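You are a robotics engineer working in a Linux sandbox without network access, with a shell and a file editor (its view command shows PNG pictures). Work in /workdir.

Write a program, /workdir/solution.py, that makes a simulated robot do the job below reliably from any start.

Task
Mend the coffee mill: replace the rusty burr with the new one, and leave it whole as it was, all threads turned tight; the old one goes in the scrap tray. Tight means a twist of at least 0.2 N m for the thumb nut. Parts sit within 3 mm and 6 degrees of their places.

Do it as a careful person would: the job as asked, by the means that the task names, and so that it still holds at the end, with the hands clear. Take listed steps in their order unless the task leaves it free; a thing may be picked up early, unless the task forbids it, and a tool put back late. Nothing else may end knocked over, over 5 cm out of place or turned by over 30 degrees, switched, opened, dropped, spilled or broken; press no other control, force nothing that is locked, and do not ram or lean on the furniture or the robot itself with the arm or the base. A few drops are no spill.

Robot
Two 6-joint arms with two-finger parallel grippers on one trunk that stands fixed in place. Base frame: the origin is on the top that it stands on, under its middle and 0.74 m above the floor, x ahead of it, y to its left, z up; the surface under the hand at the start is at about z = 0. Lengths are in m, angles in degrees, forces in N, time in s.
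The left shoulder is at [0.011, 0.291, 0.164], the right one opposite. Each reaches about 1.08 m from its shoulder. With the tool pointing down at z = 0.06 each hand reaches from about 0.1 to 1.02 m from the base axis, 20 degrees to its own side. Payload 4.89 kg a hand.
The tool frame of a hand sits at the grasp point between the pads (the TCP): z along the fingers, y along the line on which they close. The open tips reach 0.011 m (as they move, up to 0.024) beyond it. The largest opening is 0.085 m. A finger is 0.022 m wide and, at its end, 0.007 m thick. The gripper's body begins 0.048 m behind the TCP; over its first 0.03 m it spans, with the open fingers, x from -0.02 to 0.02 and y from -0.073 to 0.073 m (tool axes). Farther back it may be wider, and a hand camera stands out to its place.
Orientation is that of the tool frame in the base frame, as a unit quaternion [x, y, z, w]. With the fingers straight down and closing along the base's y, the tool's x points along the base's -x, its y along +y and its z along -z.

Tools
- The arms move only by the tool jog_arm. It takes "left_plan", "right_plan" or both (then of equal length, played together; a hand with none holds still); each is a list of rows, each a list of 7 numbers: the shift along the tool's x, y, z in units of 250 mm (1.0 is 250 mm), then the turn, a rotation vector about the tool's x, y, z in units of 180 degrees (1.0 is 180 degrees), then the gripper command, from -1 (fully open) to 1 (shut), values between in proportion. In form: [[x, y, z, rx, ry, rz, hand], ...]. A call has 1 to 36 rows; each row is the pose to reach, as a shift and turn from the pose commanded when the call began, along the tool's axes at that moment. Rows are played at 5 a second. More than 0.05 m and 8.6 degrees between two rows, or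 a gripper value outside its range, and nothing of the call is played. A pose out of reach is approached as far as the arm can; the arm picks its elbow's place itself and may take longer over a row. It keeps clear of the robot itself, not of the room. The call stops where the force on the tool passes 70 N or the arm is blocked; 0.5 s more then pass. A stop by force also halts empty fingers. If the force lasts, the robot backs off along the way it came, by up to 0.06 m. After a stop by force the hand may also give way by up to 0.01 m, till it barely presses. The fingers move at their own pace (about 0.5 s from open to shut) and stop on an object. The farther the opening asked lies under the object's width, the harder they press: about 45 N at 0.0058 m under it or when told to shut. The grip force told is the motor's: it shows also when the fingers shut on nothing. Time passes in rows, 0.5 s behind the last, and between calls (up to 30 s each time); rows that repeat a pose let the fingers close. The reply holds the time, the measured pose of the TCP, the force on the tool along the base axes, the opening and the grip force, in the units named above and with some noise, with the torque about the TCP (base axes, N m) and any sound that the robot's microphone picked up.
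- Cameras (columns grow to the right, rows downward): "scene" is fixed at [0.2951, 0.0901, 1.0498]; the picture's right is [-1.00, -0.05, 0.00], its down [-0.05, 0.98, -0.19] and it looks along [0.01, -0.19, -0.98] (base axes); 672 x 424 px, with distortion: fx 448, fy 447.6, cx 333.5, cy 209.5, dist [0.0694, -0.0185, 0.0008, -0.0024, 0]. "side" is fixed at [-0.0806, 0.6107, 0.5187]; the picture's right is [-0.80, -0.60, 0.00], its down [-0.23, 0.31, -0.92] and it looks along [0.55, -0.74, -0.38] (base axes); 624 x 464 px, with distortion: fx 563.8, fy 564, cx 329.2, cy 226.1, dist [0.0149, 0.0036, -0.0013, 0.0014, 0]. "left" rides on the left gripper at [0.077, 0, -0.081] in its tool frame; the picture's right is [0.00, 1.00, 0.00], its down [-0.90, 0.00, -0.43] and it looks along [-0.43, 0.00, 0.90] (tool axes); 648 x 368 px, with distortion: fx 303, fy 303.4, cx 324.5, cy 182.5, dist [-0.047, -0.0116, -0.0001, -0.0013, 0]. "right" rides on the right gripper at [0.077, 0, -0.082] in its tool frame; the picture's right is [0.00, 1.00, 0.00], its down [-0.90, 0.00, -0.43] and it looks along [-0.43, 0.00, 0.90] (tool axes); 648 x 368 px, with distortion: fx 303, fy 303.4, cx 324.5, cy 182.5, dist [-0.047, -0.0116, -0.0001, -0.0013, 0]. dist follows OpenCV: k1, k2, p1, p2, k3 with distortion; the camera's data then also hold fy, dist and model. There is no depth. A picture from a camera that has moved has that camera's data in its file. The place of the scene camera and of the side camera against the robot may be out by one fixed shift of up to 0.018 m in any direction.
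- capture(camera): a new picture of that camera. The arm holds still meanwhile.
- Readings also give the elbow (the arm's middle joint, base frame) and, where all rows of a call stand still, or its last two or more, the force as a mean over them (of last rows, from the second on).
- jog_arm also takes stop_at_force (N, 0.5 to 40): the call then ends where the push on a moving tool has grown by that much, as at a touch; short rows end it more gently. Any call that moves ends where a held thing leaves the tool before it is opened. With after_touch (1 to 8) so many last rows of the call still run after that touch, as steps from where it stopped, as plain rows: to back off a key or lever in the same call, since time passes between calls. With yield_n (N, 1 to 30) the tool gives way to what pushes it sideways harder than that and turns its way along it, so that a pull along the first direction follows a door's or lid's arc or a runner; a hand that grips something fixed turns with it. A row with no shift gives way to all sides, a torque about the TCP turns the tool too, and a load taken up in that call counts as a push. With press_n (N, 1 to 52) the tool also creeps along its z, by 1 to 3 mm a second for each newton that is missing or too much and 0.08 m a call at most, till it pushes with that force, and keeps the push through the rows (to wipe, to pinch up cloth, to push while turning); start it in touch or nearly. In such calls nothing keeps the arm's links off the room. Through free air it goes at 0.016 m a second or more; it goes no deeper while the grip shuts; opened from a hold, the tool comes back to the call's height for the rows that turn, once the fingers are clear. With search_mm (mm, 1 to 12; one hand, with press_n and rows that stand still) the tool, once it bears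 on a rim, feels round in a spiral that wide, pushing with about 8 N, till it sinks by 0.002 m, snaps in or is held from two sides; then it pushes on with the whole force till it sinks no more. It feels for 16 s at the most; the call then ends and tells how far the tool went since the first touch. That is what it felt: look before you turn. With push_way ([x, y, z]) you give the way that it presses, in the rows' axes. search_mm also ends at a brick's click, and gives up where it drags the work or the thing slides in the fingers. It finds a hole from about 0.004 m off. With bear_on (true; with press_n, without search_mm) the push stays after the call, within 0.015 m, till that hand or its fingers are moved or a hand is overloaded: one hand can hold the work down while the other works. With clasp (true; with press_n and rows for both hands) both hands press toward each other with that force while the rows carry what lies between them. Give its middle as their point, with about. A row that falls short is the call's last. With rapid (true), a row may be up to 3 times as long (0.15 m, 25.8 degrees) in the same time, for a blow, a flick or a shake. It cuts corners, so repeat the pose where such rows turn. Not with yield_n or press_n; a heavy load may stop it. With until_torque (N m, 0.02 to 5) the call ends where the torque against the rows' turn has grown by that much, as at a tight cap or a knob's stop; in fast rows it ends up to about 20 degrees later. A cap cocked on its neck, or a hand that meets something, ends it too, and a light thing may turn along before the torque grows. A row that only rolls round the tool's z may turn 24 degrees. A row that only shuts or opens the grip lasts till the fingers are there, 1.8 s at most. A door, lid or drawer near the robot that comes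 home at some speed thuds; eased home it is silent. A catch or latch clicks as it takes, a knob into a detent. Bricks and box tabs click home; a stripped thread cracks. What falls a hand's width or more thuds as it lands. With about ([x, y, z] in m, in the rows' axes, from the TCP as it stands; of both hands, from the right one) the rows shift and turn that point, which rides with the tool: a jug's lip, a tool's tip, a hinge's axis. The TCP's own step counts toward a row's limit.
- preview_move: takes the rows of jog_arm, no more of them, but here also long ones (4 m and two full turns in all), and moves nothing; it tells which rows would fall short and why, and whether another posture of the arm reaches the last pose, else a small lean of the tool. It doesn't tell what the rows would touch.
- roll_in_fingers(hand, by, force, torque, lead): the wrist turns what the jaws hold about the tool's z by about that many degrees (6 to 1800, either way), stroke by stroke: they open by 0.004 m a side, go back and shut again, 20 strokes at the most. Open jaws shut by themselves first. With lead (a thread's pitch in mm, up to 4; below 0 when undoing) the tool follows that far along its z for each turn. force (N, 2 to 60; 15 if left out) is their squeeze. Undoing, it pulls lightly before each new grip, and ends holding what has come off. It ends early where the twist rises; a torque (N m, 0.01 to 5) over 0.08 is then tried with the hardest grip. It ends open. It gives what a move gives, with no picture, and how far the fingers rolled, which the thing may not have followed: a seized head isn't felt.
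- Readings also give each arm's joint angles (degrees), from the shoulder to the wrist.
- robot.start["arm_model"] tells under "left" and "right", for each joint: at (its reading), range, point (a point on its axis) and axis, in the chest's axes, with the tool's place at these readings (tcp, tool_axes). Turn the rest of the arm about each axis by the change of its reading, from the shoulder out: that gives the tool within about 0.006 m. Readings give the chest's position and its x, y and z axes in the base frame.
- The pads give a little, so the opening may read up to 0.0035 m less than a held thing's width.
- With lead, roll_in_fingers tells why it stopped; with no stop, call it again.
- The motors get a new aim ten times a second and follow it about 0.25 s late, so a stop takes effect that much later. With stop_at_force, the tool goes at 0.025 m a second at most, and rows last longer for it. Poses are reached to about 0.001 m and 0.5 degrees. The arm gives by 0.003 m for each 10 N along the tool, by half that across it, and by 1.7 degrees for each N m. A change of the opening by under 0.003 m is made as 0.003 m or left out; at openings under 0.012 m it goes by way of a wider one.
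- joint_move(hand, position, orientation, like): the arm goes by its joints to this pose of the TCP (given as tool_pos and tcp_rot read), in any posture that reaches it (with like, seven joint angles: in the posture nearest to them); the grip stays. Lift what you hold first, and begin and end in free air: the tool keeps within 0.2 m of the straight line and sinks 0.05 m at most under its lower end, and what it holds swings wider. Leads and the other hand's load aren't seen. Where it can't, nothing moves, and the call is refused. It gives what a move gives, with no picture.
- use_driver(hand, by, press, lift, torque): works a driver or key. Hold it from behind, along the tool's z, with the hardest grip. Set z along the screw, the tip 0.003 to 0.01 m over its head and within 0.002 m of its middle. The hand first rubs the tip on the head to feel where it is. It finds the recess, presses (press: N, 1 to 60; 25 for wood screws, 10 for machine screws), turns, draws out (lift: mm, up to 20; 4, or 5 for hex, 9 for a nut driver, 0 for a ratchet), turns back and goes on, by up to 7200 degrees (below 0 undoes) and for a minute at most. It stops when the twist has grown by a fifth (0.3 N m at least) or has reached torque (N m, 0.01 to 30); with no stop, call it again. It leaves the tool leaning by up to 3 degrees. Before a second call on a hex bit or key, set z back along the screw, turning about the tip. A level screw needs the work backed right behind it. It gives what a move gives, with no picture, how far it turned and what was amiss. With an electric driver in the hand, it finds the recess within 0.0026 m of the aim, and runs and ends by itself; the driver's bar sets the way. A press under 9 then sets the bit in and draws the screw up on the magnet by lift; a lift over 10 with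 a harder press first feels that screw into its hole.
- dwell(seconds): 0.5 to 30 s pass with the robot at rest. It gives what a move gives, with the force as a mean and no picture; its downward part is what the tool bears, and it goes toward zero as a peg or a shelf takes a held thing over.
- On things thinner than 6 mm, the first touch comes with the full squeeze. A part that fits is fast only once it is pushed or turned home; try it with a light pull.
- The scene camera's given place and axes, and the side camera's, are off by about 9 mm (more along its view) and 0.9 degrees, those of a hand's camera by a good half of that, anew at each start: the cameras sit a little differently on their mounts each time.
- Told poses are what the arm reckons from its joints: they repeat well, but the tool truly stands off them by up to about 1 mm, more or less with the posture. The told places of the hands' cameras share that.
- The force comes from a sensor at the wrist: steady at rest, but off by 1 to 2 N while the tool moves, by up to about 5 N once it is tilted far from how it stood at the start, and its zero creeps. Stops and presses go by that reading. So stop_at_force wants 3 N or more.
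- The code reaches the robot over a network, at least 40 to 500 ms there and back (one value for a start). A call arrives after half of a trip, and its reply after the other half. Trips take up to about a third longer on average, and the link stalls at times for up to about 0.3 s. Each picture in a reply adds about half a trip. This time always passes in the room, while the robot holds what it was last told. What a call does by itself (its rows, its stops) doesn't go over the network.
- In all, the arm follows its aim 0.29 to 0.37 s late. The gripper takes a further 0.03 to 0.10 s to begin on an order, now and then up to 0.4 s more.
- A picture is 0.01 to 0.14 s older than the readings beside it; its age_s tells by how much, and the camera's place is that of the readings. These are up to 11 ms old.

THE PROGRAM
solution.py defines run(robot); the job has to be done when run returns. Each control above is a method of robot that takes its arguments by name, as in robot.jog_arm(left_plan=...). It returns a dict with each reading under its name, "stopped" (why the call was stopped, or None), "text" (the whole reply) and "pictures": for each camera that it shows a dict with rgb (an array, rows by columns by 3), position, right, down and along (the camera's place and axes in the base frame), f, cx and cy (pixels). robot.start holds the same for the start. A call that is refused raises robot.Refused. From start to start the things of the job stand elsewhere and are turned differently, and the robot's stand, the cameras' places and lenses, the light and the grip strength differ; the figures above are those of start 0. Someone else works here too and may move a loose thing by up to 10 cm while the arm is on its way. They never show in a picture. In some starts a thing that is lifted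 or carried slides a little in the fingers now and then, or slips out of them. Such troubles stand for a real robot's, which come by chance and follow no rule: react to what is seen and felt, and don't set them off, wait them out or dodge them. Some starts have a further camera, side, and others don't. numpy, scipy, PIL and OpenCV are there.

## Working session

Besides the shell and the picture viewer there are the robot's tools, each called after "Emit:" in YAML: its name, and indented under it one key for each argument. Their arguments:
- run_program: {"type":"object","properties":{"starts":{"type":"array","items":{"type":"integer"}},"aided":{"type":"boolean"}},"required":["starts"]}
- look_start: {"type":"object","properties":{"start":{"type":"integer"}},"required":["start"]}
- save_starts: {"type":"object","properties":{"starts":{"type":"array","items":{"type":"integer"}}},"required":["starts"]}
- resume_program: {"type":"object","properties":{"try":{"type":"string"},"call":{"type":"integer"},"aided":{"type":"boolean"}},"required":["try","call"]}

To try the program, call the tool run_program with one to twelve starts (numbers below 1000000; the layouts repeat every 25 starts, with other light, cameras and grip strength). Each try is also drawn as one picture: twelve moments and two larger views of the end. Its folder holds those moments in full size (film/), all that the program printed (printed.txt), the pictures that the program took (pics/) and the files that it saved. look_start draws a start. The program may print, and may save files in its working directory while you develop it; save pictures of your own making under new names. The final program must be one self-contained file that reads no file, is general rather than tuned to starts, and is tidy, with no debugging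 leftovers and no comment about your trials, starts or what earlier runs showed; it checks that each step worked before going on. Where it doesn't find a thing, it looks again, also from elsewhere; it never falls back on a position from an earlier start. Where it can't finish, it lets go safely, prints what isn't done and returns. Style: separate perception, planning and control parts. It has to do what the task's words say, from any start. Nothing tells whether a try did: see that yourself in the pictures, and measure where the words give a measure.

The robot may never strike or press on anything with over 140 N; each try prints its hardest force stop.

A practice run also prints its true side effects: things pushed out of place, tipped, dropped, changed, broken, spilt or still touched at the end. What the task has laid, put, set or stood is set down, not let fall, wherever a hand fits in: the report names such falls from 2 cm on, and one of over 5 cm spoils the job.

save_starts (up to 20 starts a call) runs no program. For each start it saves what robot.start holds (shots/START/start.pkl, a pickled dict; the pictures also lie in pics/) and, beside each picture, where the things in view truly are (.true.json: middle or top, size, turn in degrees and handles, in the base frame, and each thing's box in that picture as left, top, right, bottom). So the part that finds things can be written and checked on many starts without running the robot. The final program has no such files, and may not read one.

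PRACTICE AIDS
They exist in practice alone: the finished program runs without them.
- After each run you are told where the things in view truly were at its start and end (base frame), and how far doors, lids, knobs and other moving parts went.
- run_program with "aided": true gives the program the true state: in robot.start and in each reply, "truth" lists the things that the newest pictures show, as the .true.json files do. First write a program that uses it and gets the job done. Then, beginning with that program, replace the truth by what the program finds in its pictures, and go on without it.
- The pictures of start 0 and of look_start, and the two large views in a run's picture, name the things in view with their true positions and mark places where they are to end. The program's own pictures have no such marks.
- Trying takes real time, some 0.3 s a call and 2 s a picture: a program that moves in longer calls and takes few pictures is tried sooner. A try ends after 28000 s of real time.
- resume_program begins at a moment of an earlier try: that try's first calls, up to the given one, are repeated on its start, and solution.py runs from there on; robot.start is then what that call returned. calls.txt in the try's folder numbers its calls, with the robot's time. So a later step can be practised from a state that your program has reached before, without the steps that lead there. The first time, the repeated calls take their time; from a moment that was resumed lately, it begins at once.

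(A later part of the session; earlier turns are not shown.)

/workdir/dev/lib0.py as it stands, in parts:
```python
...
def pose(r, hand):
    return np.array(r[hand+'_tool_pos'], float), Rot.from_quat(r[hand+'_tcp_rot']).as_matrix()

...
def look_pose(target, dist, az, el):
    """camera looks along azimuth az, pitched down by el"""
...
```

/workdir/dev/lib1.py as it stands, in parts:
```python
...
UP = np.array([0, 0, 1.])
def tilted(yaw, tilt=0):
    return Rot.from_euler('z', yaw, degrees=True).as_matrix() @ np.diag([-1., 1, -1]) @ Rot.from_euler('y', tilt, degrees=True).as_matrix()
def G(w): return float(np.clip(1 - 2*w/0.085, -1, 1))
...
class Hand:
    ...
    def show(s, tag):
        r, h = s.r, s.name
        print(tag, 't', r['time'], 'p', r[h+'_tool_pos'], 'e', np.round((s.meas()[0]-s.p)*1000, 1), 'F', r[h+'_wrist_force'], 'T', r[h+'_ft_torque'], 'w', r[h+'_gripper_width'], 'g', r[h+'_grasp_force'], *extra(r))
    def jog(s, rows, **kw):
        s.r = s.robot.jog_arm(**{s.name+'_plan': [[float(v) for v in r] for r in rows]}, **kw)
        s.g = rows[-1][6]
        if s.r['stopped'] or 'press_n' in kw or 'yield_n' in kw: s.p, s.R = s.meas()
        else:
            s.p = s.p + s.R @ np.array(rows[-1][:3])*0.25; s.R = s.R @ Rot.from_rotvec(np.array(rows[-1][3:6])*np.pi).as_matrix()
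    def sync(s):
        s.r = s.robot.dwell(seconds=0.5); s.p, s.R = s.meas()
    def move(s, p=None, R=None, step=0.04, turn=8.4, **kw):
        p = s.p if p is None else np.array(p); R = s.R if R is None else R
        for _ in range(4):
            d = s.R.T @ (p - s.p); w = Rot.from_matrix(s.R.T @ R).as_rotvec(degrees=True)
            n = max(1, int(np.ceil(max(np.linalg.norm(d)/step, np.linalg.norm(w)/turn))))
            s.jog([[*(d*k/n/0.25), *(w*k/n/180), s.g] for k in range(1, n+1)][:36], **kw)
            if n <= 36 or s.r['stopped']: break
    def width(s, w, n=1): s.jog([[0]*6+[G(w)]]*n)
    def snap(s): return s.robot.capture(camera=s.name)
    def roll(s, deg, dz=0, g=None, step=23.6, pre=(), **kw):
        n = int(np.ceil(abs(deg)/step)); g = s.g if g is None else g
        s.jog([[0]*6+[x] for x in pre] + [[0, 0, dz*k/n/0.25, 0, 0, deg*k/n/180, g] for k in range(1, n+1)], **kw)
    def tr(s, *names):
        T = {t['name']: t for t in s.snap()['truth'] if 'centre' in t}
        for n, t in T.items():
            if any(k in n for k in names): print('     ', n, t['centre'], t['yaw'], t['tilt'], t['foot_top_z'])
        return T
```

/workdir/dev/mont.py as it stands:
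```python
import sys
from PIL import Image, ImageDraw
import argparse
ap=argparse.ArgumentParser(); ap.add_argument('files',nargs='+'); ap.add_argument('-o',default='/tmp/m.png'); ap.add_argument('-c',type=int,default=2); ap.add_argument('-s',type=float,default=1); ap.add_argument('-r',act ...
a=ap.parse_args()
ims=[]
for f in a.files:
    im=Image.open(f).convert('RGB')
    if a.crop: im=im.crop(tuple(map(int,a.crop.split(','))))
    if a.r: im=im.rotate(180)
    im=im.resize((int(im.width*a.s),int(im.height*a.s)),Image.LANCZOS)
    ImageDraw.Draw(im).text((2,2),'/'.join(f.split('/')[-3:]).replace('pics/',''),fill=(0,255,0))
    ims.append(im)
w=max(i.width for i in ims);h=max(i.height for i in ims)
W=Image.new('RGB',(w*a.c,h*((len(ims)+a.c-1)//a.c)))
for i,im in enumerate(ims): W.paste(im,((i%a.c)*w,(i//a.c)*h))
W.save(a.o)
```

View /tmp/m.png

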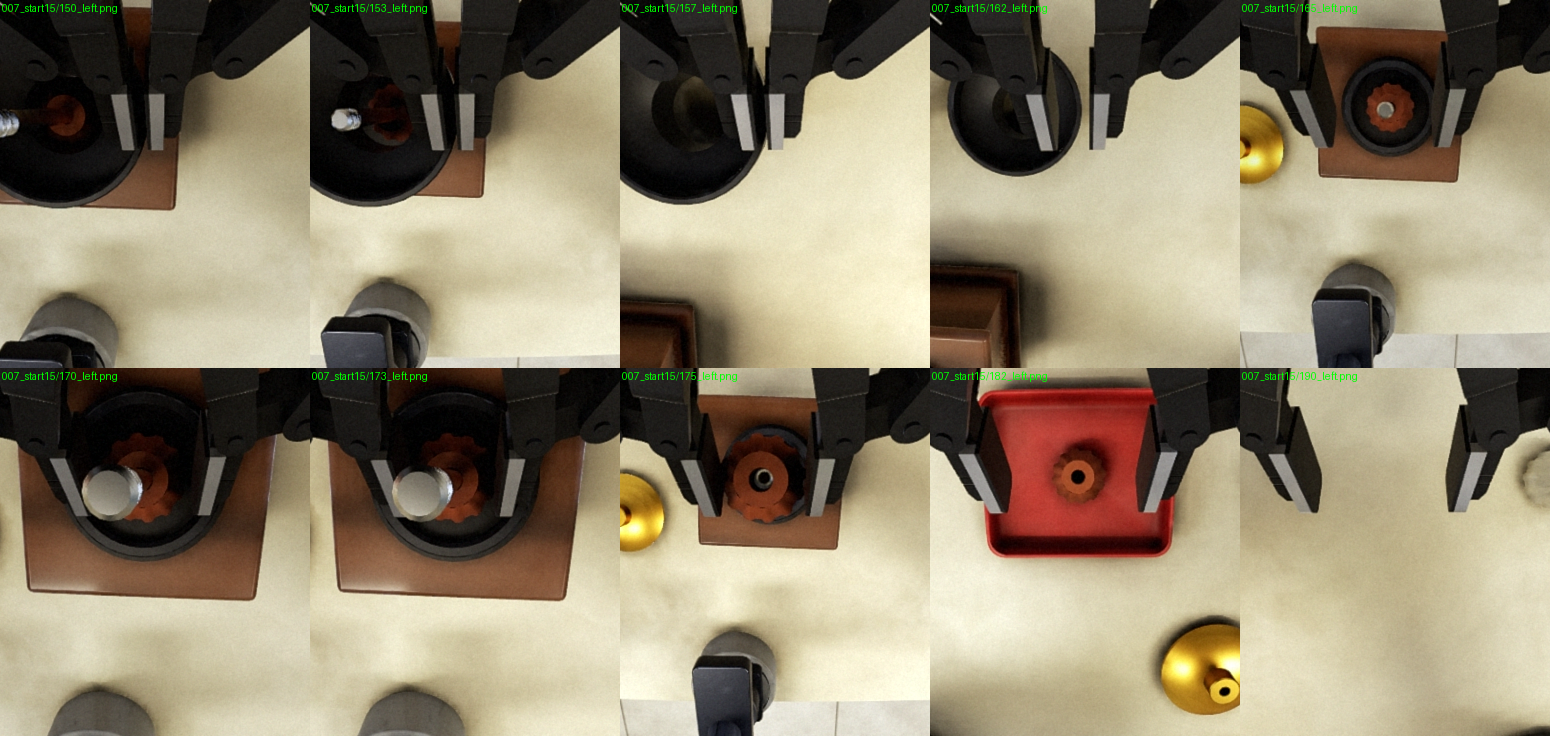

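View /tmp/m1.png

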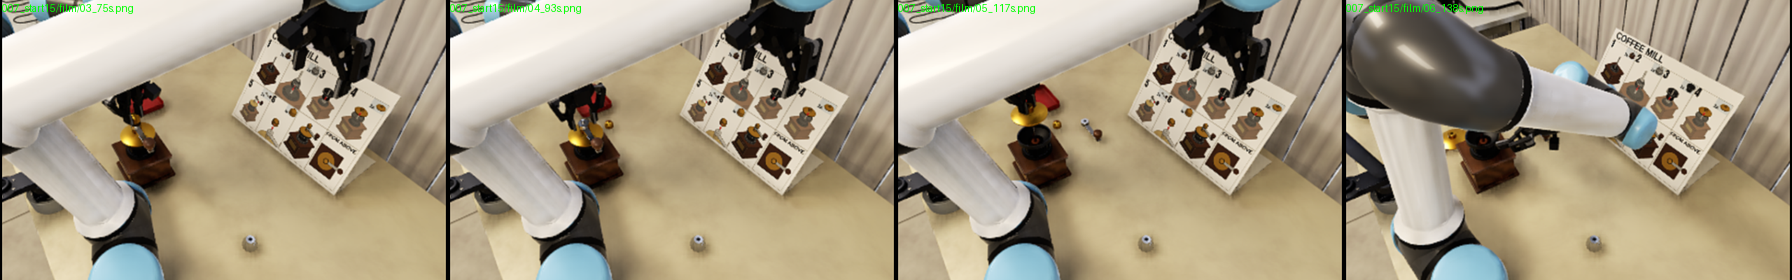

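```bash
cd /workdir; cat > dev/e6.py <<'EOF'
def run(robot):
    h = Hand(robot, 'left'); o = Hand(robot, 'right')
    m = np.array([0.2408, -0.047, 0])
    o.move([0.45, -0.5, 0.45], tilted(60))
    h.sync()
    R = tilted(0, 42); corner = R @ [-0.011, 0, 0.024]
    hx = R[:, 0]*[1, 1, 0]; hx /= np.linalg.norm(hx)
    h.g = G(0.014)
    for k, depth in enumerate([0.039, 0.037]):
        offh = -R[:, 1]*0.0405 + UP*depth - corner - hx*0.001
        if k == 0: h.move(m + offh + UP*0.2, R); h.move(m + offh + UP*0.11)
        h.move(m + offh + UP*0.09, step=0.004, stop_at_force=3); h.show('rim')
        h.width(0); h.show('shut'); h.tr('mill hopper', 'box')
        h.move(h.p + UP*0.02, step=0.005, stop_at_force=10); h.show('up'); h.tr('mill hopper')
        robot.dwell(seconds=5); h.tr('mill hopper')
        h.move(h.p + UP*0.08); h.move(h.p - UP*0.08); h.show('shaken'); h.tr('mill hopper')
        h.move(m + offh + UP*0.087, step=0.003, stop_at_force=8); h.show('seat'); h.tr('mill hopper')
        h.width(0.014); h.move(h.p + UP*0.015); h.tr('mill hopper', 'box')
    h.move(m + offh + UP*0.08, step=0.002, stop_at_force=3); h.show('touch flare')
    h.move(h.p + UP*0.12, step=0.03); T = h.tr('mill hopper', 'box')
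    m = np.array(T['coffee mill box']['centre'])*[1, 1, 0]
    for name, at, z, seat, yaw, err in [('cover', [0.2005, 0.1185, 0], 0.0439, 0.135, -60, 0.002), ('crank', [0.4395, 0.0495, 0], 0.026, 0.168, -93, 0.003), ('nut', [0.36, 0.0898, 0], 0.026, 0.182, -53, 0)]:
        at = np.array(at); h.g = G(0.045)
        h.move(at + UP*0.26, tilted(yaw)); h.move(at + UP*(z+0.05)); h.sync(); h.snap()
        h.move(at + UP*z, step=0.01); h.width(0); h.show('shut'); h.snap()
        h.move(at + UP*(z+0.205)); h.move(m + UP*(z+0.205)); h.sync()
        if name == 'nut': h.roll(-165)
        e = np.array([err, 0, 0])
        h.move(m + e + UP*(z+0.197)); h.show('over'); h.tr(name, 'box')
        h.move(m + e + UP*(z+seat-0.004), step=0.003, stop_at_force=4); h.show('seat'); h.tr(name, 'box')
        if name == 'nut': break
        if h.p[2] - z > 0.185:
            h.jog([[0]*6+[h.g]]*5, press_n=4, search_mm=4); h.show('search'); h.tr(name, 'box')
            h.move([*h.p[:2], z+seat-0.004], step=0.003, stop_at_force=4); h.show('seat'); h.tr(name, 'box')
        h.width(0.045); h.move(m + UP*0.26); T = h.tr(name, 'box')
        m = np.array(T['coffee mill box']['centre'])*[1, 1, 0]
    h.roll(330, 0.0011, press_n=4, until_torque=0.15); h.show('screw'); h.tr('nut', 'box', 'crank')
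    p = h.p.copy()
    h.move(h.p + UP*0.003, step=0.001, stop_at_force=6); h.show('pull'); h.tr('nut', 'box', 'crank')
    h.move(p + UP*0.001)
    for k in range(10):
        h.roll(-330, g=G(0.038), pre=[G(0.038)])
        h.roll(330, 0.00115, g=G(0.024), pre=[G(0.024)], until_torque=0.12); h.show('screw'); h.tr('nut', 'box', 'crank')
        if h.r['stopped']: break
    h.roll(-90, g=G(0.038), pre=[G(0.038)]); h.width(0); h.show('grip')
    for k in range(12):
        h.roll(6); h.show('tighten')
        if k % 3 == 2: h.tr('nut', 'box', 'crank')
        if abs(h.r['left_ft_torque'][2]) > 0.45: break
    h.tr('nut', 'box', 'crank')
EOF
cat dev/lib1.py dev/e6.py > solution.py
```

```text
(no output)
```

Emit:
resume_program:
  try: "006_start15"
  call: 115
  aided: true

```text
start 15: the program ran to its end; ended at 355 s after 129 calls; force stops 0; side effects: lapmill nut is still touched; picture: runs/008_start15/film.png
truly, at the start (base frame, m): coffee mill box middle [0.241, -0.047, 0.096], turned -93.0 degrees; new burr middle [0.344, -0.399, 0.014], turned 130.0 degrees; mill hopper middle [0.241, -0.047, 0.116], turned -93.0 degrees; hopper cover middle [0.241, -0.047, 0.152], turned -93.0 degrees; mill crank middle [0.239, -0.089, 0.186], turned -93.0 degrees; thumb nut middle [0.241, -0.047, 0.193], turned -93.0 degrees; scrap tray top [0.36, 0.23, 0.004], turned -90.0 degrees; scrap tray middle [0.36, 0.23, 0.011], turned -90.0 degrees; leaflet middle [0.694, -0.194, 0.133], turned -85.0 degrees
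truly, at the end (base frame, m): coffee mill box middle [0.241, -0.047, 0.096], turned -93.0 degrees; new burr middle [0.344, -0.399, 0.014], turned 130.0 degrees; mill hopper middle [0.241, -0.047, 0.116], turned -93.0 degrees; hopper cover middle [0.241, -0.047, 0.151], turned -93.0 degrees; mill crank middle [0.237, -0.088, 0.186], turned -95.0 degrees; thumb nut middle [0.241, -0.047, 0.193], turned -50.0 degrees; scrap tray top [0.36, 0.23, 0.004], turned -90.0 degrees; scrap tray middle [0.36, 0.23, 0.011], turned -90.0 degrees
 0.2097] e [-0.1 -0.2 -1.2] F [0.6, 0.6, -0.5] T [-0.06, 0.1, 0.04] w 0.026 g 9.6
      coffee mill box [0.241, -0.047, 0.096] -93.0 0 [0.0, 0.192]
      mill crank [0.238, -0.089, 0.185] -95.0 4 [0.162, 0.207]
      thumb nut [0.241, -0.047, 0.195] 121.0 0 [0.184, 0.206]
screw t 338.4 p [0.2409, -0.0468, 0.2081] e [ 0.1  0.1 -1.6] F [0.5, 0.4, -0.4] T [-0.05, 0.08, 0.04] w 0.0277 g 17.3
      coffee mill box [0.241, -0.047, 0.096] -93.0 0 [0.0, 0.192]
      mill crank [0.238, -0.089, 0.186] -95.0 1 [0.166, 0.206]
      thumb nut [0.241, -0.047, 0.194] 151.0 0 [0.183, 0.205]
screw t 345.3 p [0.2409, -0.0469, 0.2078] e [0. 0. 0.] F [0.6, -0.1, -0.5] T [-0.05, 0.1, -0.1] w 0.0272 g 15.3 stopped in row 11 (left hand): the torque grew by the amount asked; the commanded pose is now the measured one
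      coffee mill box [0.241, -0.047, 0.096] -93.0 0 [0.0, 0.192]
      mill crank [0.237, -0.088, 0.187] -95.0 0 [0.168, 0.205]
      thumb nut [0.241, -0.047, 0.193] -21.0 0 [0.182, 0.204]
grip t 348.4 p [0.241, -0.0469, 0.2078] e [0.1 0.  0. ] F [0.9, 0.6, 0.4] T [-0.02, 0.12, -0.01] w 0.0272 g 35.9
tighten t 349.3 p [0.241, -0.0469, 0.2078] e [0.1 0.  0. ] F [0.5, -0.3, -0.3] T [0.05, 0.08, -0.07] w 0.0263 g 36.0
tighten t 350.2 p [0.241, -0.0469, 0.2078] e [0.1 0.  0. ] F [0.4, -0.1, -0.1] T [0.0, 0.06, 0.14] w 0.026 g 35.6
tighten t 351.1 p [0.241, -0.0469, 0.2078] e [0.1 0.  0. ] F [0.5, -0.1, 0.1] T [-0.02, 0.08, 0.19] w 0.026 g 35.5
      coffee mill box [0.241, -0.047, 0.096] -93.0 0 [0.0, 0.192]
      mill crank [0.238, -0.088, 0.186] -95.0 0 [0.168, 0.205]
      thumb nut [0.241, -0.047, 0.193] -29.0 0 [0.182, 0.204]
tighten t 352.1 p [0.2411, -0.0469, 0.2078] e [0.2 0.  0. ] F [0.2, -0.1, -0.8] T [-0.02, 0.03, 0.25] w 0.026 g 35.7
tighten t 353.0 p [0.2411, -0.047, 0.2078] e [ 0.2 -0.1  0. ] F [0.2, -0.4, -0.4] T [0.01, 0.02, 0.32] w 0.026 g 35.8
tighten t 353.9 p [0.2412, -0.047, 0.2077] e [ 0.3 -0.1 -0.1] F [0.4, -0.1, -0.5] T [-0.06, 0.09, 0.4] w 0.026 g 36.1
      coffee mill box [0.241, -0.047, 0.096] -93.0 0 [0.0, 0.192]
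      mill crank [0.237, -0.088, 0.186] -95.0 0 [0.168, 0.205]
      thumb nut [0.241, -0.047, 0.193] -45.0 0 [0.182, 0.204]
tighten t 354.9 p [0.2413, -0.0471, 0.2077] e [ 0.4 -0.2 -0.1] F [0.5, -0.8, -0.5] T [0.06, 0.05, 0.54] w 0.026 g 35.7
      coffee mill box [0.241, -0.047, 0.096] -93.0 0 [0.0, 0.192]
      mill crank [0.237, -0.088, 0.186] -95.0 0 [0.168, 0.205]
      thumb nut [0.241, -0.047, 0.193] -50.0 0 [0.182, 0.204]
```

```bash
cd /workdir; cat runs/008_start15/printed.txt | sed 's/stopped in row \([0-9]*\) (left hand): the force on.*/STOP \1/; s/coffee mill box/box/' | cut -c1-250 | head -75
```

```text
rim t 180.0 p [0.2494, -0.087, 0.1538] e [-0.3  0.5 -0.4] F [1.8, -0.1, 0.2] T [-0.01, 0.18, -0.04] w 0.014 g 0.1
shut t 181.1 p [0.2497, -0.0872, 0.1541] e [ 0.   0.3 -0.1] F [2.6, -1.1, 1.2] T [-0.09, 0.21, -0.08] w 0.0053 g 34.2
      box [0.241, -0.047, 0.096] -92.0 0 [0.0, 0.192]
      mill hopper [0.241, -0.047, 0.116] -92.0 0 [0.09, 0.142]
up t 182.7 p [0.2489, -0.0871, 0.174] e [-0.8  0.4 -0.2] F [1.5, 0.0, -3.5] T [-0.14, 0.18, -0.05] w 0.0053 g 34.4
      mill hopper [0.24, -0.047, 0.136] -92.0 0 [0.11, 0.162]
      mill hopper [0.24, -0.047, 0.136] -92.0 0 [0.11, 0.162]
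shaken t 190.6 p [0.2489, -0.0872, 0.174] e [-0.8  0.3 -0.2] F [2.0, -0.2, -2.7] T [-0.13, 0.17, -0.04] w 0.0053 g 33.9
      mill hopper [0.24, -0.047, 0.136] -92.0 0 [0.11, 0.163]
seat t 193.2 p [0.2492, -0.0877, 0.1543] e [0. 0. 0.] F [1.3, -0.1, -2.5] T [-0.13, 0.09, -0.05] w 0.0053 g 34.6 STOP 8
      mill hopper [0.241, -0.047, 0.116] -92.0 1 [0.09, 0.143]
      box [0.241, -0.047, 0.096] -92.0 0 [0.0, 0.192]
      mill hopper [0.241, -0.047, 0.116] -93.0 0 [0.09, 0.142]
rim t 197.6 p [0.2498, -0.087, 0.152] e [ 0.1  0.5 -0.2] F [1.8, 0.0, 0.2] T [-0.02, 0.17, -0.05] w 0.014 g 0.0
shut t 198.7 p [0.2505, -0.0873, 0.1538] e [0.8 0.2 1.6] F [1.1, -1.1, 6.5] T [-0.06, 0.17, -0.04] w 0.0053 g 34.3
      box [0.241, -0.047, 0.096] -92.0 0 [0.0, 0.192]
      mill hopper [0.241, -0.047, 0.116] -93.0 0 [0.09, 0.143]
up t 200.2 p [0.2499, -0.0867, 0.1726] e [0.2 0.8 0.4] F [1.9, -0.5, -3.4] T [-0.08, 0.22, -0.11] w 0.0053 g 34.2
      mill hopper [0.241, -0.046, 0.135] -93.0 0 [0.108, 0.161]
      mill hopper [0.241, -0.046, 0.134] -93.0 0 [0.108, 0.161]
shaken t 208.5 p [0.2504, -0.087, 0.1717] e [ 0.7  0.5 -0.5] F [1.8, -0.5, -2.8] T [-0.08, 0.15, -0.09] w 0.0053 g 33.9
      mill hopper [0.241, -0.047, 0.134] -93.0 0 [0.107, 0.16]
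seat t 211.0 p [0.2499, -0.0872, 0.1539] e [0. 0. 0.] F [1.7, -0.2, -2.7] T [-0.13, 0.13, -0.05] w 0.0053 g 33.6 STOP 8
      mill hopper [0.241, -0.047, 0.116] -93.0 1 [0.09, 0.143]
      box [0.241, -0.047, 0.096] -92.0 0 [0.0, 0.192]
      mill hopper [0.241, -0.047, 0.116] -93.0 0 [0.09, 0.142]
touch flare t 216.0 p [0.2496, -0.0874, 0.152] e [0. 0. 0.] F [1.4, 0.0, 1.0] T [0.01, 0.15, -0.06] w 0.014 g 0.0 STOP 11
      box [0.241, -0.047, 0.096] -92.0 0 [0.0, 0.192]
      mill hopper [0.241, -0.047, 0.116] -93.0 0 [0.09, 0.142]
shut t 226.1 p [0.2007, 0.1182, 0.0435] e [ 0.2 -0.3 -0.4] F [-0.1, 0.4, 0.5] T [-0.07, 0.01, 0.01] w 0.0241 g 35.8
over t 231.8 p [0.2434, -0.0467, 0.2416] e [0.4 0.3 0.7] F [0.5, 0.1, -1.3] T [-0.02, 0.08, 0.01] w 0.0241 g 35.5
      box [0.241, -0.047, 0.096] -92.0 0 [0.0, 0.192]
      hopper cover [0.243, -0.047, 0.215] -93.0 0 [0.198, 0.231]
seat t 233.4 p [0.2426, -0.0467, 0.2341] e [0. 0. 0.] F [-1.2, 0.0, -0.4] T [-0.06, 0.07, 0.02] w 0.0241 g 36.0 STOP 5
      box [0.241, -0.047, 0.096] -92.0 0 [0.0, 0.192]
      hopper cover [0.242, -0.047, 0.207] -93.0 0 [0.19, 0.224]
search t 244.4 p [0.2407, -0.0475, 0.1868] e [0. 0. 0.] F [0.1, -0.3, -1.3] T [0.01, 0.05, 0.0] w 0.0241 g 35.8 the left tool went since the first touch: [-0.0022, -0.0001, -0.0474]
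      box [0.241, -0.047, 0.096] -92.0 0 [0.0, 0.192]
      hopper cover [0.241, -0.047, 0.16] -93.0 2 [0.142, 0.178]
seat t 246.1 p [0.2407, -0.0479, 0.179] e [0. 0. 0.] F [0.0, 0.6, -1.4] T [-0.08, 0.01, 0.01] w 0.0241 g 35.8 STOP 4
      box [0.241, -0.047, 0.096] -92.0 0 [0.0, 0.192]
      hopper cover [0.241, -0.047, 0.152] -93.0 1 [0.135, 0.17]
      box [0.241, -0.047, 0.096] -92.0 0 [0.0, 0.192]
      hopper cover [0.241, -0.047, 0.152] -93.0 0 [0.135, 0.168]
shut t 256.9 p [0.4398, 0.0492, 0.0258] e [ 0.3 -0.3 -0.2] F [0.0, 0.0, 0.2] T [-0.02, -0.01, 0.01] w 0.026 g 35.9
over t 262.7 p [0.2438, -0.0469, 0.223] e [-0.2  0.1  0. ] F [0.0, -0.1, -0.6] T [0.02, 0.01, 0.0] w 0.026 g 35.8
      box [0.241, -0.047, 0.096] -92.0 0 [0.0, 0.192]
      mill crank [0.242, -0.088, 0.216] -92.0 0 [0.197, 0.234]
seat t 264.1 p [0.2439, -0.0471, 0.2184] e [0. 0. 0.] F [0.4, 0.1, 0.8] T [-0.03, 0.05, 0.0] w 0.026 g 35.7 STOP 4
      box [0.241, -0.047, 0.096] -92.0 0 [0.0, 0.192]
      mill crank [0.242, -0.088, 0.211] -92.0 0 [0.192, 0.229]
search t 271.6 p [0.2414, -0.0474, 0.1938] e [0. 0. 0.] F [0.4, 0.4, 0.6] T [-0.01, 0.09, 0.01] w 0.026 g 35.5 the left tool went since the first touch: [-0.0024, -0.0003, -0.0243] stopped in row 5 (left hand): it sank and bears again, or is held fro
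      box [0.241, -0.047, 0.096] -92.0 0 [0.0, 0.192]
      mill crank [0.24, -0.089, 0.186] -92.0 1 [0.167, 0.205]
seat t 272.8 p [0.2415, -0.0475, 0.1938] e [0. 0. 0.] F [0.6, -0.2, 0.5] T [0.03, 0.08, 0.03] w 0.026 g 35.8 STOP 2
      box [0.241, -0.047, 0.096] -92.0 0 [0.0, 0.192]
      mill crank [0.24, -0.089, 0.186] -92.0 0 [0.167, 0.205]
      box [0.241, -0.047, 0.096] -92.0 0 [0.0, 0.192]
      mill crank [0.239, -0.09, 0.183] -92.0 7 [0.158, 0.208]
shut t 282.7 p [0.3603, 0.09, 0.0262] e [0.3 0.2 0.2] F [0.5, 0.4, 0.4] T [-0.04, 0.13, 0.01] w 0.028 g 35.5
over t 290.4 p [0.2409, -0.0465, 0.2237] e [-0.1  0.5  0.7] F [0.5, 0.1, -0.8] T [-0.02, 0.08, 0.01] w 0.028 g 36.0
      box [0.241, -0.047, 0.096] -92.0 0 [0.0, 0.192]
      thumb nut [0.241, -0.047, 0.209] -24.0 0 [0.197, 0.22]
seat t 292.1 p [0.241, -0.0468, 0.2158] e [0. 0. 0.] F [-0.1, -0.3, 0.4] T [0.03, 0.0, 0.01] w 0.028 g 35.2 STOP 5
      box [0.241, -0.047, 0.096] -93.0 0 [0.0, 0.192]
      thumb nut [0.241, -0.047, 0.2] -24.0 0 [0.189, 0.211]
screw t 296.2 p [0.2408, -0.0469, 0.2145] e [0. 0. 0.] F [-0.3, 0.5, 2.8] T [-0.01, -0.02, 0.05] w 0.028 g 35.7
      box [0.241, -0.047, 0.096] -93.0 0 [0.0, 0.192]
      mill crank [0.239, -0.09, 0.183] -92.0 7 [0.158, 0.208]
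      thumb nut [0.241, -0.047, 0.199] 6.0 0 [0.188, 0.21]
pull t 297.8 p [0.2408, -0.0469, 0.2145] e [ 0.  0. -3.] F [0.7, -0.6, -6.1] T [-0.03, 0.02, -0.01] w 0.028 g 35.7
      box [0.241, -0.047, 0.096] -93.0 0 [0.0, 0.192]
      mill crank [0.239, -0.09, 0.183] -92.0 7 [0.158, 0.208]
      thumb nut [0.241, -0.047, 0.199] 6.0 0 [0.188, 0.21]
screw t 306.6 p [0.2413, -0.0475, 0.2126] e [ 0.5 -0.6 -1.7] F [-0.6, 0.1, -0.4] T [0.03, -0.01, 0.04] w 0.026 g 11.7
```

```bash
cd /workdir; cat > dev/tri.py <<'EOF'
import pickle, numpy as np, cv2
def ray(s,c,u,v):
    p=pickle.load(open(f'shots/{s}/start.pkl','rb'))['pictures'][c]
    K=np.array([[p['f'],0,p['cx']],[0,p['fy'],p['cy']],[0,0,1]])
    x,y=cv2.undistortPoints(np.array([[[u,v]]],float),K,p['dist'])[0,0]
    d=p['right']*x+p['down']*y+p['along']; return p['position'],d/np.linalg.norm(d)
def tri(obs):
    A=np.zeros((3,3));b=np.zeros(3);R=[ray(*o) for o in obs]
    for o,d in R:
        M=np.eye(3)-np.outer(d,d);A+=M;b+=M@o
    X=np.linalg.solve(A,b); return X.round(3),[round(float(np.linalg.norm(np.cross(X-o,d))),3) for o,d in R]
S='scene'
print('pole foot',tri([(3,S,320,296),(4,S,375,287),(1,S,400,385)]))
print('joint',tri([(3,S,418,96),(4,S,480,137),(1,S,600,287)]))
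print('head',tri([(4,S,462,67),(1,S,600,170),(10,S,300,250)]))
print('plate front',tri([(0,S,441,264),(2,S,349,295),(6,S,242,313),(7,S,202,267)]))
# leaflet corners in its own frame
import json
def loc(s,c,u,v):
    t=[t for t in json.load(open(f'shots/{s}/pics/000_scene.true.json'))['things'] if t['name']=='leaflet'][0]
    a=np.radians(t['yaw']+90); Rz=np.array([[np.cos(a),-np.sin(a),0],[np.sin(a),np.cos(a),0],[0,0,1]])
    o,d=ray(s,c,u,v); return Rz.T@(o-np.array(t['centre'])*[1,1,0]),Rz.T@d
def tril(obs):
    A=np.zeros((3,3));b=np.zeros(3);R=[loc(*o) for o in obs]
    for o,d in R:
        M=np.eye(3)-np.outer(d,d);A+=M;b+=M@o
    X=np.linalg.solve(A,b); return X.round(3),[round(float(np.linalg.norm(np.cross(X-o,d))),3) for o,d in R]
print('bottom left',tril([(2,S,372,178),(6,S,232,145),(14,S,359,164),(15,S,348,176),(5,S,213,245),(16,S,208,322)]))
print('top right',tril([(2,S,582,66),(6,S,469,36),(14,S,666,163),(15,S,603,146),(8,S,548,189),(16,S,305,100)]))
print('foot back right',tril([(14,S,611,291),(15,S,566,244),(8,S,524,266),(12,S,521,264)]))
for s in range(0,40,7):
    m=pickle.load(open(f'shots/{s}/start.pkl','rb'))['arm_model']; print(m['left']['point'][0],m['right']['point'][0])
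EOF
python3 dev/tri.py; python3 dev/mont.py -r $(for s in 1 2 5 7 9 11 13 16 18 20 22 24 26 28 30 33 35 36 38 39; do echo shots/$s/pics/000_right.png; done) -s 0.55 -c 4
```

```text
pole foot (array([ 0.019, -0.03 ,  0.072]), [0.01, 0.002, 0.008])
joint (array([-0.162, -0.013,  0.77 ]), [0.005, 0.011, 0.014])
head (array([-0.109, -0.004,  0.89 ]), [0.012, 0.013, 0.002])
plate front (array([0.073, 0.005, 0.112]), [0.004, 0.001, 0.004, 0.005])
bottom left (array([-0.1  ,  0.21 ,  0.008]), [0.004, 0.008, 0.017, 0.012, 0.008, 0.01])
top right (array([ 0.051, -0.214,  0.272]), [0.013, 0.017, 0.012, 0.009, 0.016, 0.019])
foot back right (array([ 0.083, -0.215,  0.028]), [0.006, 0.011, 0.01, 0.012])
[0.06, 0.42, 0.0] [0.06, -0.42, 0.0]
[0.06, 0.42, 0.0] [0.06, -0.42, 0.0]
[0.06, 0.42, 0.0] [0.06, -0.42, 0.0]
[0.06, 0.42, 0.0] [0.06, -0.42, 0.0]
[0.06, 0.42, 0.0] [0.06, -0.42, 0.0]
[0.06, 0.42, 0.0] [0.06, -0.42, 0.0]
```

View /tmp/m.png

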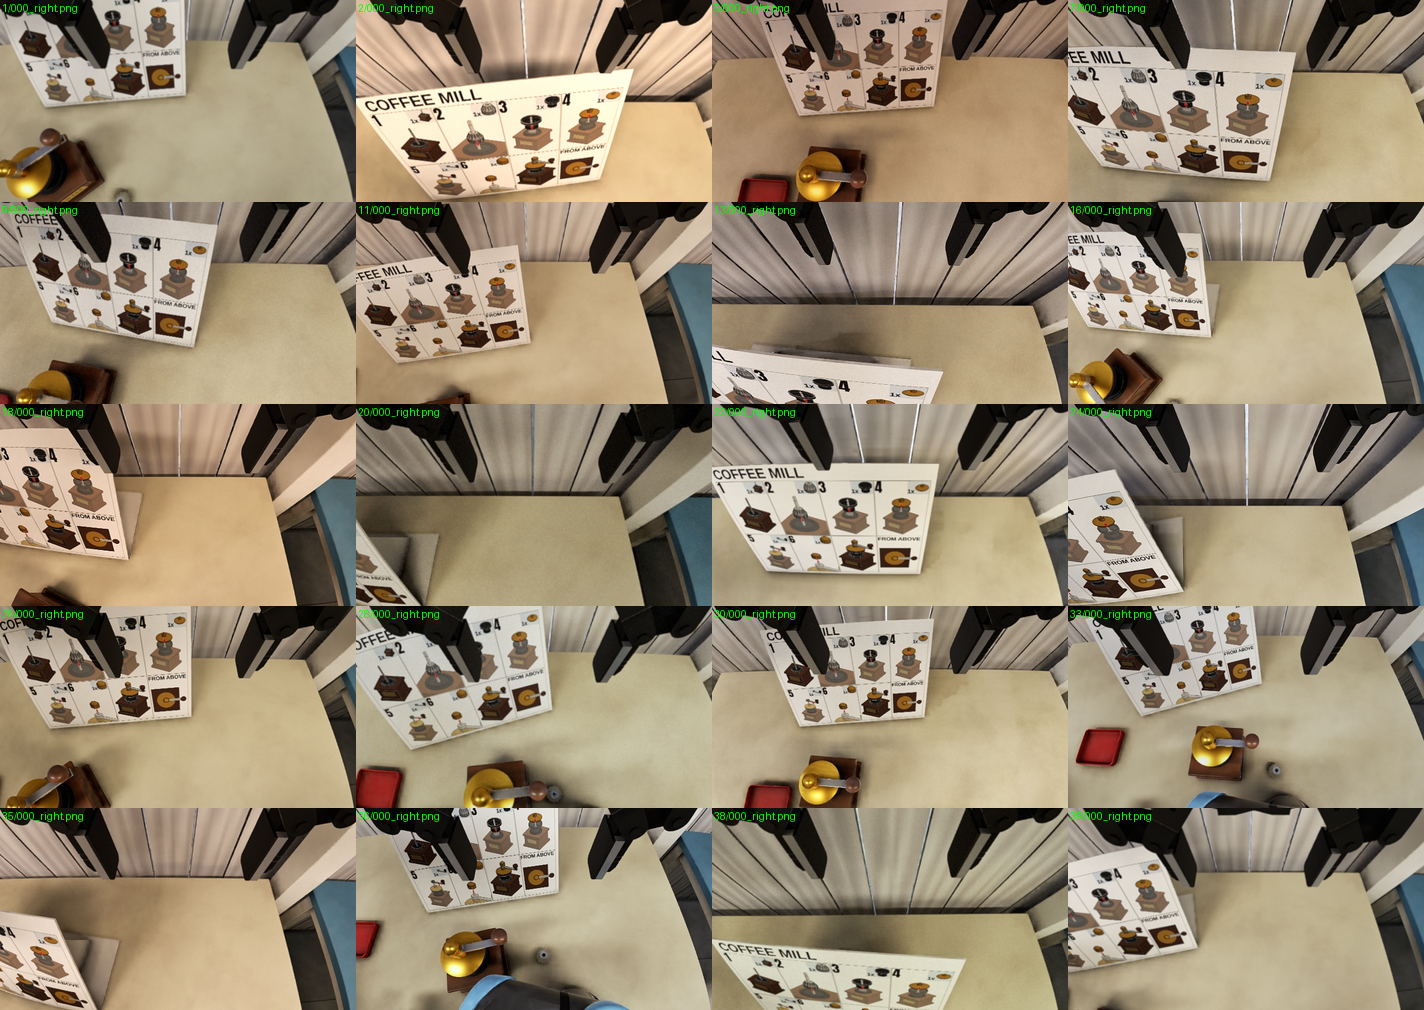

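```bash
mkdir -p /workdir/src; cd /workdir; cat > src/a_geometry.py <<'EOF'
"""Mend the coffee mill: strip it, swap the burr, build it up again and tighten the thumb nut.

The file has five parts: geometry and the models of the things, perception, planning,
control, and the job that ties them together. Lengths are in m, angles in degrees.
"""
import itertools
from dataclasses import dataclass, field

import cv2
import numpy as np
from scipy import ndimage
from scipy.spatial.transform import Rotation

# ======================================================================================
# Geometry and models
# ======================================================================================

UP = np.array([0.0, 0.0, 1.0])
FINGERS_DOWN = np.diag([-1.0, 1.0, -1.0])


def unit(v):
    return v / np.maximum(np.linalg.norm(v, axis=-1, keepdims=True), 1e-12)


def wrap(angle, period=360.0):
    return (angle + period / 2) % period - period / 2


def turn(x=0.0, y=0.0, z=0.0):
    """The matrix of a rotation vector."""
    return cv2.Rodrigues(np.radians([x, y, z]))[0]


def rotation_vector(R):
    return Rotation.from_matrix(R).as_rotvec(degrees=True)


class Pose:
    """A place p and axes R; poses compose with @."""

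    def __init__(self, p=(0.0, 0.0, 0.0), R=None):
        self.p = np.array(p, float)
        self.R = np.eye(3) if R is None else R

    def __matmul__(self, other):
        return Pose(self.apply(other.p), self.R @ other.R)

    def apply(self, points):
        return np.asarray(points) @ self.R.T + self.p

    def inverse(self):
        return Pose(-self.R.T @ self.p, self.R.T)

    def shifted(self, shift):
        return Pose(self.p + shift, self.R)

    def raised(self, height):
        return self.shifted(height * UP)

    @property
    def yaw(self):
        """The turn about the vertical that is left when the tilt is taken out."""
        R = self.R
        return float(np.degrees(np.arctan2(R[1, 0] - R[0, 1], R[0, 0] + R[1, 1])))

    @property
    def tilt(self):
        return float(np.degrees(np.arccos(np.clip(self.R[2, 2], -1, 1))))


def standing(x, y, yaw=0.0, z=0.0):
    return Pose((x, y, z), turn(z=yaw))


def tool_axes(yaw, lean=0.0):
    """Fingers down, turned by yaw; a lean above 0 lifts the camera over the fingertips."""
    return turn(z=yaw) @ FINGERS_DOWN @ turn(y=lean)


def gap(a, b):
    """The level distance between two poses."""
    return float(np.linalg.norm((a.p - b.p)[:2]))


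class Solid:
    """A convex piece between two level polygons, with sample points along its edges."""

    def __init__(self, material, bottom, top):
        n = len(bottom)
        self.material = material
        self.corners = np.vstack([bottom, top])
        sides = unit(np.cross(np.roll(bottom, -1, 0) - bottom, top - bottom))
        self.normals = np.vstack([sides, -UP, UP])
        self.offsets = np.sum(self.normals * np.vstack([bottom, bottom[0], top[0]]), axis=1)
        points, tangents, faces = [], [], []
        for i in range(n):
            j = (i + 1) % n
            for a, b, pair in ((bottom[i], bottom[j], (i, n)), (top[i], top[j], (i, n + 1)),
                               (bottom[j], top[j], (i, j))):
                count = int(np.clip(np.linalg.norm(b - a) / 0.004, 1, 20))
                points += [a + (b - a) * (k + 0.5) / count for k in range(count)]
                tangents += [unit(b - a)] * count
                faces += [pair] * count
        self.points, self.tangents, self.faces = map(np.array, (points, tangents, faces))

    def outline(self, eye):
        """The edge points, with their directions, that are on the outline as seen from eye."""
        facing = self.normals @ eye > self.offsets
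        chosen = facing[self.faces[:, 0]] != facing[self.faces[:, 1]]
        return self.points[chosen], self.tangents[chosen]

    def entry(self, eye, points, grow):
        """Where the rays from eye (0) through the points (1) enter the piece; inf for a miss."""
        rate = (points - eye) @ self.normals.T
        rate[np.abs(rate) < 1e-12] = 1e-12
        reach = (self.offsets + grow - self.normals @ eye) / rate
        first = np.where(rate < 0, reach, 0).max(axis=1)
        last = np.where(rate > 0, reach, np.inf).min(axis=1)
        return np.where(first < last, first, np.inf)


def circle(radius, z, count, x=0.0):
    angles = 2 * np.pi * np.arange(count) / count
    return np.stack([x + radius * np.cos(angles), radius * np.sin(angles), np.full(count, z)], 1)


def lathe(material, *profile, x=0.0, sides=32):
    """A body of revolution through (radius, height) pairs, as a list of pieces."""
    rings = [circle(r / np.sqrt(np.cos(np.pi / sides)), z, sides, x) for r, z in profile]
    return [Solid(material, low, high) for low, high in zip(rings, rings[1:])]


def block(material, xs, ys, zs, top_xs=None, top_ys=None):
    """A box, or a wedge if its top has other limits, as a list of one piece."""
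    def ring(across, along, z):
        (x0, x1), (y0, y1) = sorted(across), sorted(along)
        return np.array([[x0, y0, z], [x1, y0, z], [x1, y1, z], [x0, y1, z]])
    return [Solid(material, ring(xs, ys, zs[0]), ring(top_xs or xs, top_ys or ys, zs[1]))]


def slab(material, half_x, half_y, zs):
    return block(material, (-half_x, half_x), (-half_y, half_y), zs)


@dataclass(eq=False)
class Thing:
    """A model in its own frame: z up from the middle of its foot."""
    name: str
    solids: list
    marks: tuple = ()       # circles (radius, height) that show on its upper faces
    is_round: bool = True
    seat: float = 0.0       # the height of its foot in the whole mill
    corners: np.ndarray = field(init=False)

    def __post_init__(self):
        self.corners = np.vstack([solid.corners for solid in self.solids])


SHAFT_TOP = 0.192
THREAD_PITCH = 0.00125
THREAD_LENGTH = 0.007
KNOB_X = 0.0835
TRAY_FLOOR = 0.004


def burr_model(name, material):
    return Thing(name, lathe(material, (0.0175, 0), (0.0175, 0.010), (0.009, 0.028)),
                 marks=((0.009, 0.028), (0.0048, 0.028)), seat=0.090)


BOX = Thing("mill box",
            slab("wood", 0.064, 0.064, (0, 0.008)) + slab("wood", 0.056, 0.056, (0.008, 0.08))
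            + slab("wood", 0.062, 0.062, (0.08, 0.088))
            + lathe("black", (0.039, 0.088), (0.037, 0.098))
            + lathe("steel", (0.004, 0.098), (0.004, SHAFT_TOP), sides=12), is_round=False)
NEW_BURR = burr_model("new burr", "steel")
OLD_BURR = burr_model("rusty burr", "rust")
HOPPER = Thing("hopper", lathe("black", (0.029, 0), (0.029, 0.028), (0.043, 0.040), (0.043, 0.052)),
               seat=0.090)
COVER = Thing("cover",
              lathe("brass", (0.038, 0), (0.038, 0.007))
              + lathe("brass", (0.044, 0.007), (0.044, 0.009), (0.012, 0.019), (0.012, 0.033)),
              marks=((0.0048, 0.033),), seat=0.135)
CRANK = Thing("crank",
              lathe("steel", (0.013, 0), (0.013, 0.014))
              + block("steel", (0.010, 0.092), (-0.007, 0.007), (0.001, 0.005))
              + lathe("knob", (0.006, 0.005), (0.0135, 0.020), (0.0135, 0.030), (0.007, 0.037),
                      x=KNOB_X, sides=24),
              marks=((0.0048, 0.014),), is_round=False, seat=0.168)
NUT = Thing("thumb nut",
            lathe("brass", (0.0135, 0), (0.0135, 0.014), (0.011, 0.018), (0.006, 0.022)),
            seat=0.182)
TRAY = Thing("scrap tray", slab("red", 0.065, 0.055, (0, 0.022)), is_round=False)
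LEAFLET = Thing("leaflet",
                block("paper", (-0.097, 0.097), (-0.21, 0.21), (0, 0.265), top_xs=(0.050, 0.056)),
                is_round=False)
STACK = (OLD_BURR, HOPPER, COVER, CRANK, NUT)

MAX_OPENING = 0.085
PAD_HALF_WIDTH = 0.011


def tip_reach(opening):
    """How far the fingertips stand beyond the TCP; they move on an arc."""
    return 0.024 - 0.0572 + np.sqrt(0.0572 ** 2 - (opening / 2 - 0.006) ** 2)


def finger_model(opening):
    """Both fingers with their links, in the tool's frame."""
    tip, half = tip_reach(opening), opening / 2
    solids = []
    for s in (-1, 1):
        solids += block("black", (-0.0115, 0.0115), (s * half, s * (half + 0.016)),
                        (tip - 0.040, tip), top_ys=(s * half, s * (half + 0.009)))
        solids += block("black", (-0.018, 0.018), (s * 0.004, s * 0.075), (-0.075, tip - 0.034),
                        top_xs=(-0.014, 0.014), top_ys=(s * half, s * (half + 0.036)))
    return Thing("fingers", solids)


class Trouble(Exception):
    """A step cannot be done."""


EOF
cat > src/c_planning.py <<'EOF'
# ======================================================================================
# Planning
# ======================================================================================

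def ball_row(a, b, radius, count):
    """Balls (x, y, z, radius) along the line from a to b; a and b may be rows of points."""
    a, b = np.asarray(a, float)[..., None, :], np.asarray(b, float)[..., None, :]
    centres = a + (b - a) * np.linspace(0, 1, count)[:, None]
    return np.concatenate([centres, np.full(centres.shape[:-1] + (1,), radius)], axis=-1)


MAST = np.vstack([ball_row((0, 0, 0.02), (0, 0, 0.08), 0.055, 3),
                  ball_row((0.05, 0, 0.11), (-0.12, 0, 0.11), 0.035, 6),
                  ball_row((0, 0, 0.11), (-0.165, 0, 0.77), 0.03, 20),
                  ball_row((-0.11, -0.06, 0.89), (-0.11, 0.06, 0.89), 0.07, 3)])


def hand_balls(opening):
    """Balls in the tool's frame that cover the fingers, the gripper and its camera."""
    tip, half = tip_reach(opening), opening / 2
    balls = [(0, 0, -0.072, 0.026), (0, 0, -0.110, 0.042), (0, 0, -0.145, 0.042),
             (0.085, 0, -0.095, 0.032), (0.06, 0, -0.13, 0.025)]
    for s in (-1, 1):
        balls += [(0, s * (half + 0.003), tip - 0.011, 0.011),
                  (0, s * (half + 0.007), tip - 0.028, 0.013),
                  (0, s * (half + 0.020), tip - 0.052, 0.018),
                  (0, s * 0.028, -0.070, 0.024), (0, s * 0.055, -0.068, 0.020)]
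    return np.array(balls)


class Kinematics:
    """One arm in its elbow-up posture: joint angles and link places for poses of the tool."""

    UPPER_ARM, FOREARM, WRIST_LINK, HAND = 0.425, 0.392, 0.100, 0.242
    SHOULDER_OFFSET, WRIST_OFFSET = 0.138, 0.134

    def __init__(self, start, side):
        model = start["arm_model"][side]
        self.base = np.array(start["chest position"]) + model["point"][0]
        self.inward = 1.0 if side == "right" else -1.0
        self.limits = np.delete(np.array(model["range"]), 2, axis=0)

    def solve(self, poses):
        """Joint angles (nan where out of reach) and balls that cover the links, per pose."""
        p, R = np.array([a.p for a in poses]), np.array([a.R for a in poses])
        x, z = R[:, :, 0], R[:, :, 2]
        wrist = p - self.HAND * z
        d = wrist - self.base
        with np.errstate(invalid="ignore"):
            heading = (np.arctan2(d[:, 1], d[:, 0])
                       - np.arcsin(self.inward * self.WRIST_OFFSET / np.hypot(d[:, 0], d[:, 1])))
            ahead = np.stack([np.cos(heading), np.sin(heading), 0 * heading], 1)
            left = np.cross(UP, ahead)
            link = unit(np.cross(z, left))
            knuckle = wrist - self.WRIST_LINK * link
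            out, high = np.sum((knuckle - self.base) * ahead, 1), knuckle[:, 2] - self.base[2]
            bend = np.arccos((out ** 2 + high ** 2 - self.UPPER_ARM ** 2 - self.FOREARM ** 2)
                             / (2 * self.UPPER_ARM * self.FOREARM))
            bend[np.sum(d * ahead, 1) < 0.09] = np.nan
            flex = np.arccos(-self.inward * np.sum(z * left, 1))
        lift = np.arctan2(out, high) - np.arctan2(self.FOREARM * np.sin(bend),
                                                  self.UPPER_ARM + self.FOREARM * np.cos(bend))
        dip = np.arctan2(-link[:, 2], np.sum(link * ahead, 1))
        roll = self.inward * np.arctan2(np.sum(np.cross(x, link) * z, 1), -np.sum(x * link, 1))
        joints = np.degrees(np.stack([self.inward * heading, lift, bend, lift + bend - dip,
                                      flex, roll], 1))
        side = self.inward * left
        base = self.base + 0 * side
        elbow = base + self.UPPER_ARM * (np.sin(lift)[:, None] * ahead + np.cos(lift)[:, None] * UP)
        offset = self.SHOULDER_OFFSET * side
        cuff = knuckle - self.WRIST_OFFSET * side
        balls = np.concatenate([
            ball_row(base * [1, 1, 0], base, 0.072, 4),
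            ball_row(base, base + offset, 0.068, 4),
            ball_row(base + offset, elbow + offset, 0.055, 10),
            ball_row(elbow + offset, elbow, 0.068, 4),
            ball_row(elbow, cuff, 0.046, 10),
            ball_row(cuff - 0.015 * side, knuckle, 0.046, 4),
            ball_row(knuckle - 0.02 * link, wrist, 0.046, 4),
            ball_row(wrist - 0.02 * z, wrist + 0.07 * z, 0.046, 3)], axis=1)
        return joints, balls

    def slack(self, joints):
        """Degrees left to the nearest joint limit or to a stretched elbow or wrist."""
        low, high = self.limits.T.copy()
        low[2], low[4], high[4] = 20.0, 15.0, 165.0
        return np.nan_to_num(np.minimum(joints - low, high - joints).min(axis=1), nan=-1.0)

    def rest_pose(self):
        """Folded up over its own base, with the shoulder swung away from the work."""
        heading = self.inward * 72.0
        p = self.base + turn(z=heading) @ [0.14, self.inward * self.WRIST_OFFSET, 0.46]
        return Pose(p, tool_axes(heading))


def split_axes(R):
    """The tool's yaw and the lean (a rotation vector about its own x and y) that remains."""
    yaw = Pose(R=R @ FINGERS_DOWN).yaw
    return yaw, rotation_vector(tool_axes(yaw).T @ R)


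def line(start, goal, step=0.04, winding=0):
    """Poses from just after start to goal; winding adds whole turns about the vertical."""
    (yaw0, lean0), (yaw1, lean1) = split_axes(start.R), split_axes(goal.R)
    swing = wrap(yaw1 - yaw0) + 360.0 * winding
    angle = np.hypot(swing, np.linalg.norm(lean1 - lean0))
    count = max(1, int(np.ceil(max(np.linalg.norm(goal.p - start.p) / step, angle / 7.5))))
    return [Pose(start.p + s * (goal.p - start.p),
                 tool_axes(yaw0 + s * swing) @ turn(*(lean0 + s * (lean1 - lean0))))
            for s in np.arange(1, count + 1) / count]


EOF
cat > dev/tk.py <<'EOF'
import pickle
exec(open('src/a_geometry.py').read()+open('src/c_planning.py').read())
np.set_printoptions(suppress=True,precision=1,linewidth=200)
for s in (0,3):
    st=pickle.load(open(f'shots/{s}/start.pkl','rb'))
    for h in ('left','right'):
        k=Kinematics(st,h); P=Pose(st[h+'_tool_pos'],Rotation.from_quat(st[h+'_tcp_rot']).as_matrix())
        print(k.solve([P])[0], st[h+'_joint angles'], k.solve([k.rest_pose()])[0], k.rest_pose().p*1000)
exec(open('dev/lib0.py').read())
p,R=look_pose(np.array([0.241,-0.047,0.17]),0.2,140,30); print(k.solve([Pose(p,R)])[0],'[17.1, -11.5, 0.0, 116.3, 85.1, 61.3, -127.8]')
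p,R=look_pose(np.array([0.241,-0.047,0.18]),0.17,90,89); print(k.solve([Pose(p,R)])[0],'[55.9, 6.0, 0.0, 96.8, 82.3, 103.3, -32.0]')
EOF
python3 dev/tk.py
```

```text
[[20.7 -2.  85.9 84.  90.  20.6]] [20.7, -2.0, 0.0, 85.9, 84.1, 90.0, 20.6] [[ 72.  -26.   61.3  35.3  90.   -0. ]] [-24.3 245.4 624.1]
[[-3.8 -2.2 87.5 85.3 90.  -3.8]] [-3.9, -2.2, 0.0, 87.5, 85.3, 90.0, -3.9] [[ 72.  -26.   61.3  35.3  90.    0. ]] [ -24.3 -245.4  624.1]
[[43.6 11.1 73.1 84.1 89.9 43.7]] [43.6, 11.2, 0.0, 73.0, 84.1, 90.1, 43.7] [[ 72.  -26.   61.3  35.3  90.   -0. ]] [-24.2 245.3 624.1]
[[ -0.1 -39.4 109.8  70.7  89.9  -0.1]] [-0.3, -39.4, 0.0, 109.8, 70.6, 90.1, -0.2] [[ 72.  -26.   61.3  35.3  90.    0. ]] [ -24.2 -245.5  624.1]
[[  17.3  -10.9  115.9   84.6  118.5 -127.9]] [17.1, -11.5, 0.0, 116.3, 85.1, 61.3, -127.8]
[[ 55.9   6.1  96.8  82.2  76.6 -31.6]] [55.9, 6.0, 0.0, 96.8, 82.3, 103.3, -32.0]
```

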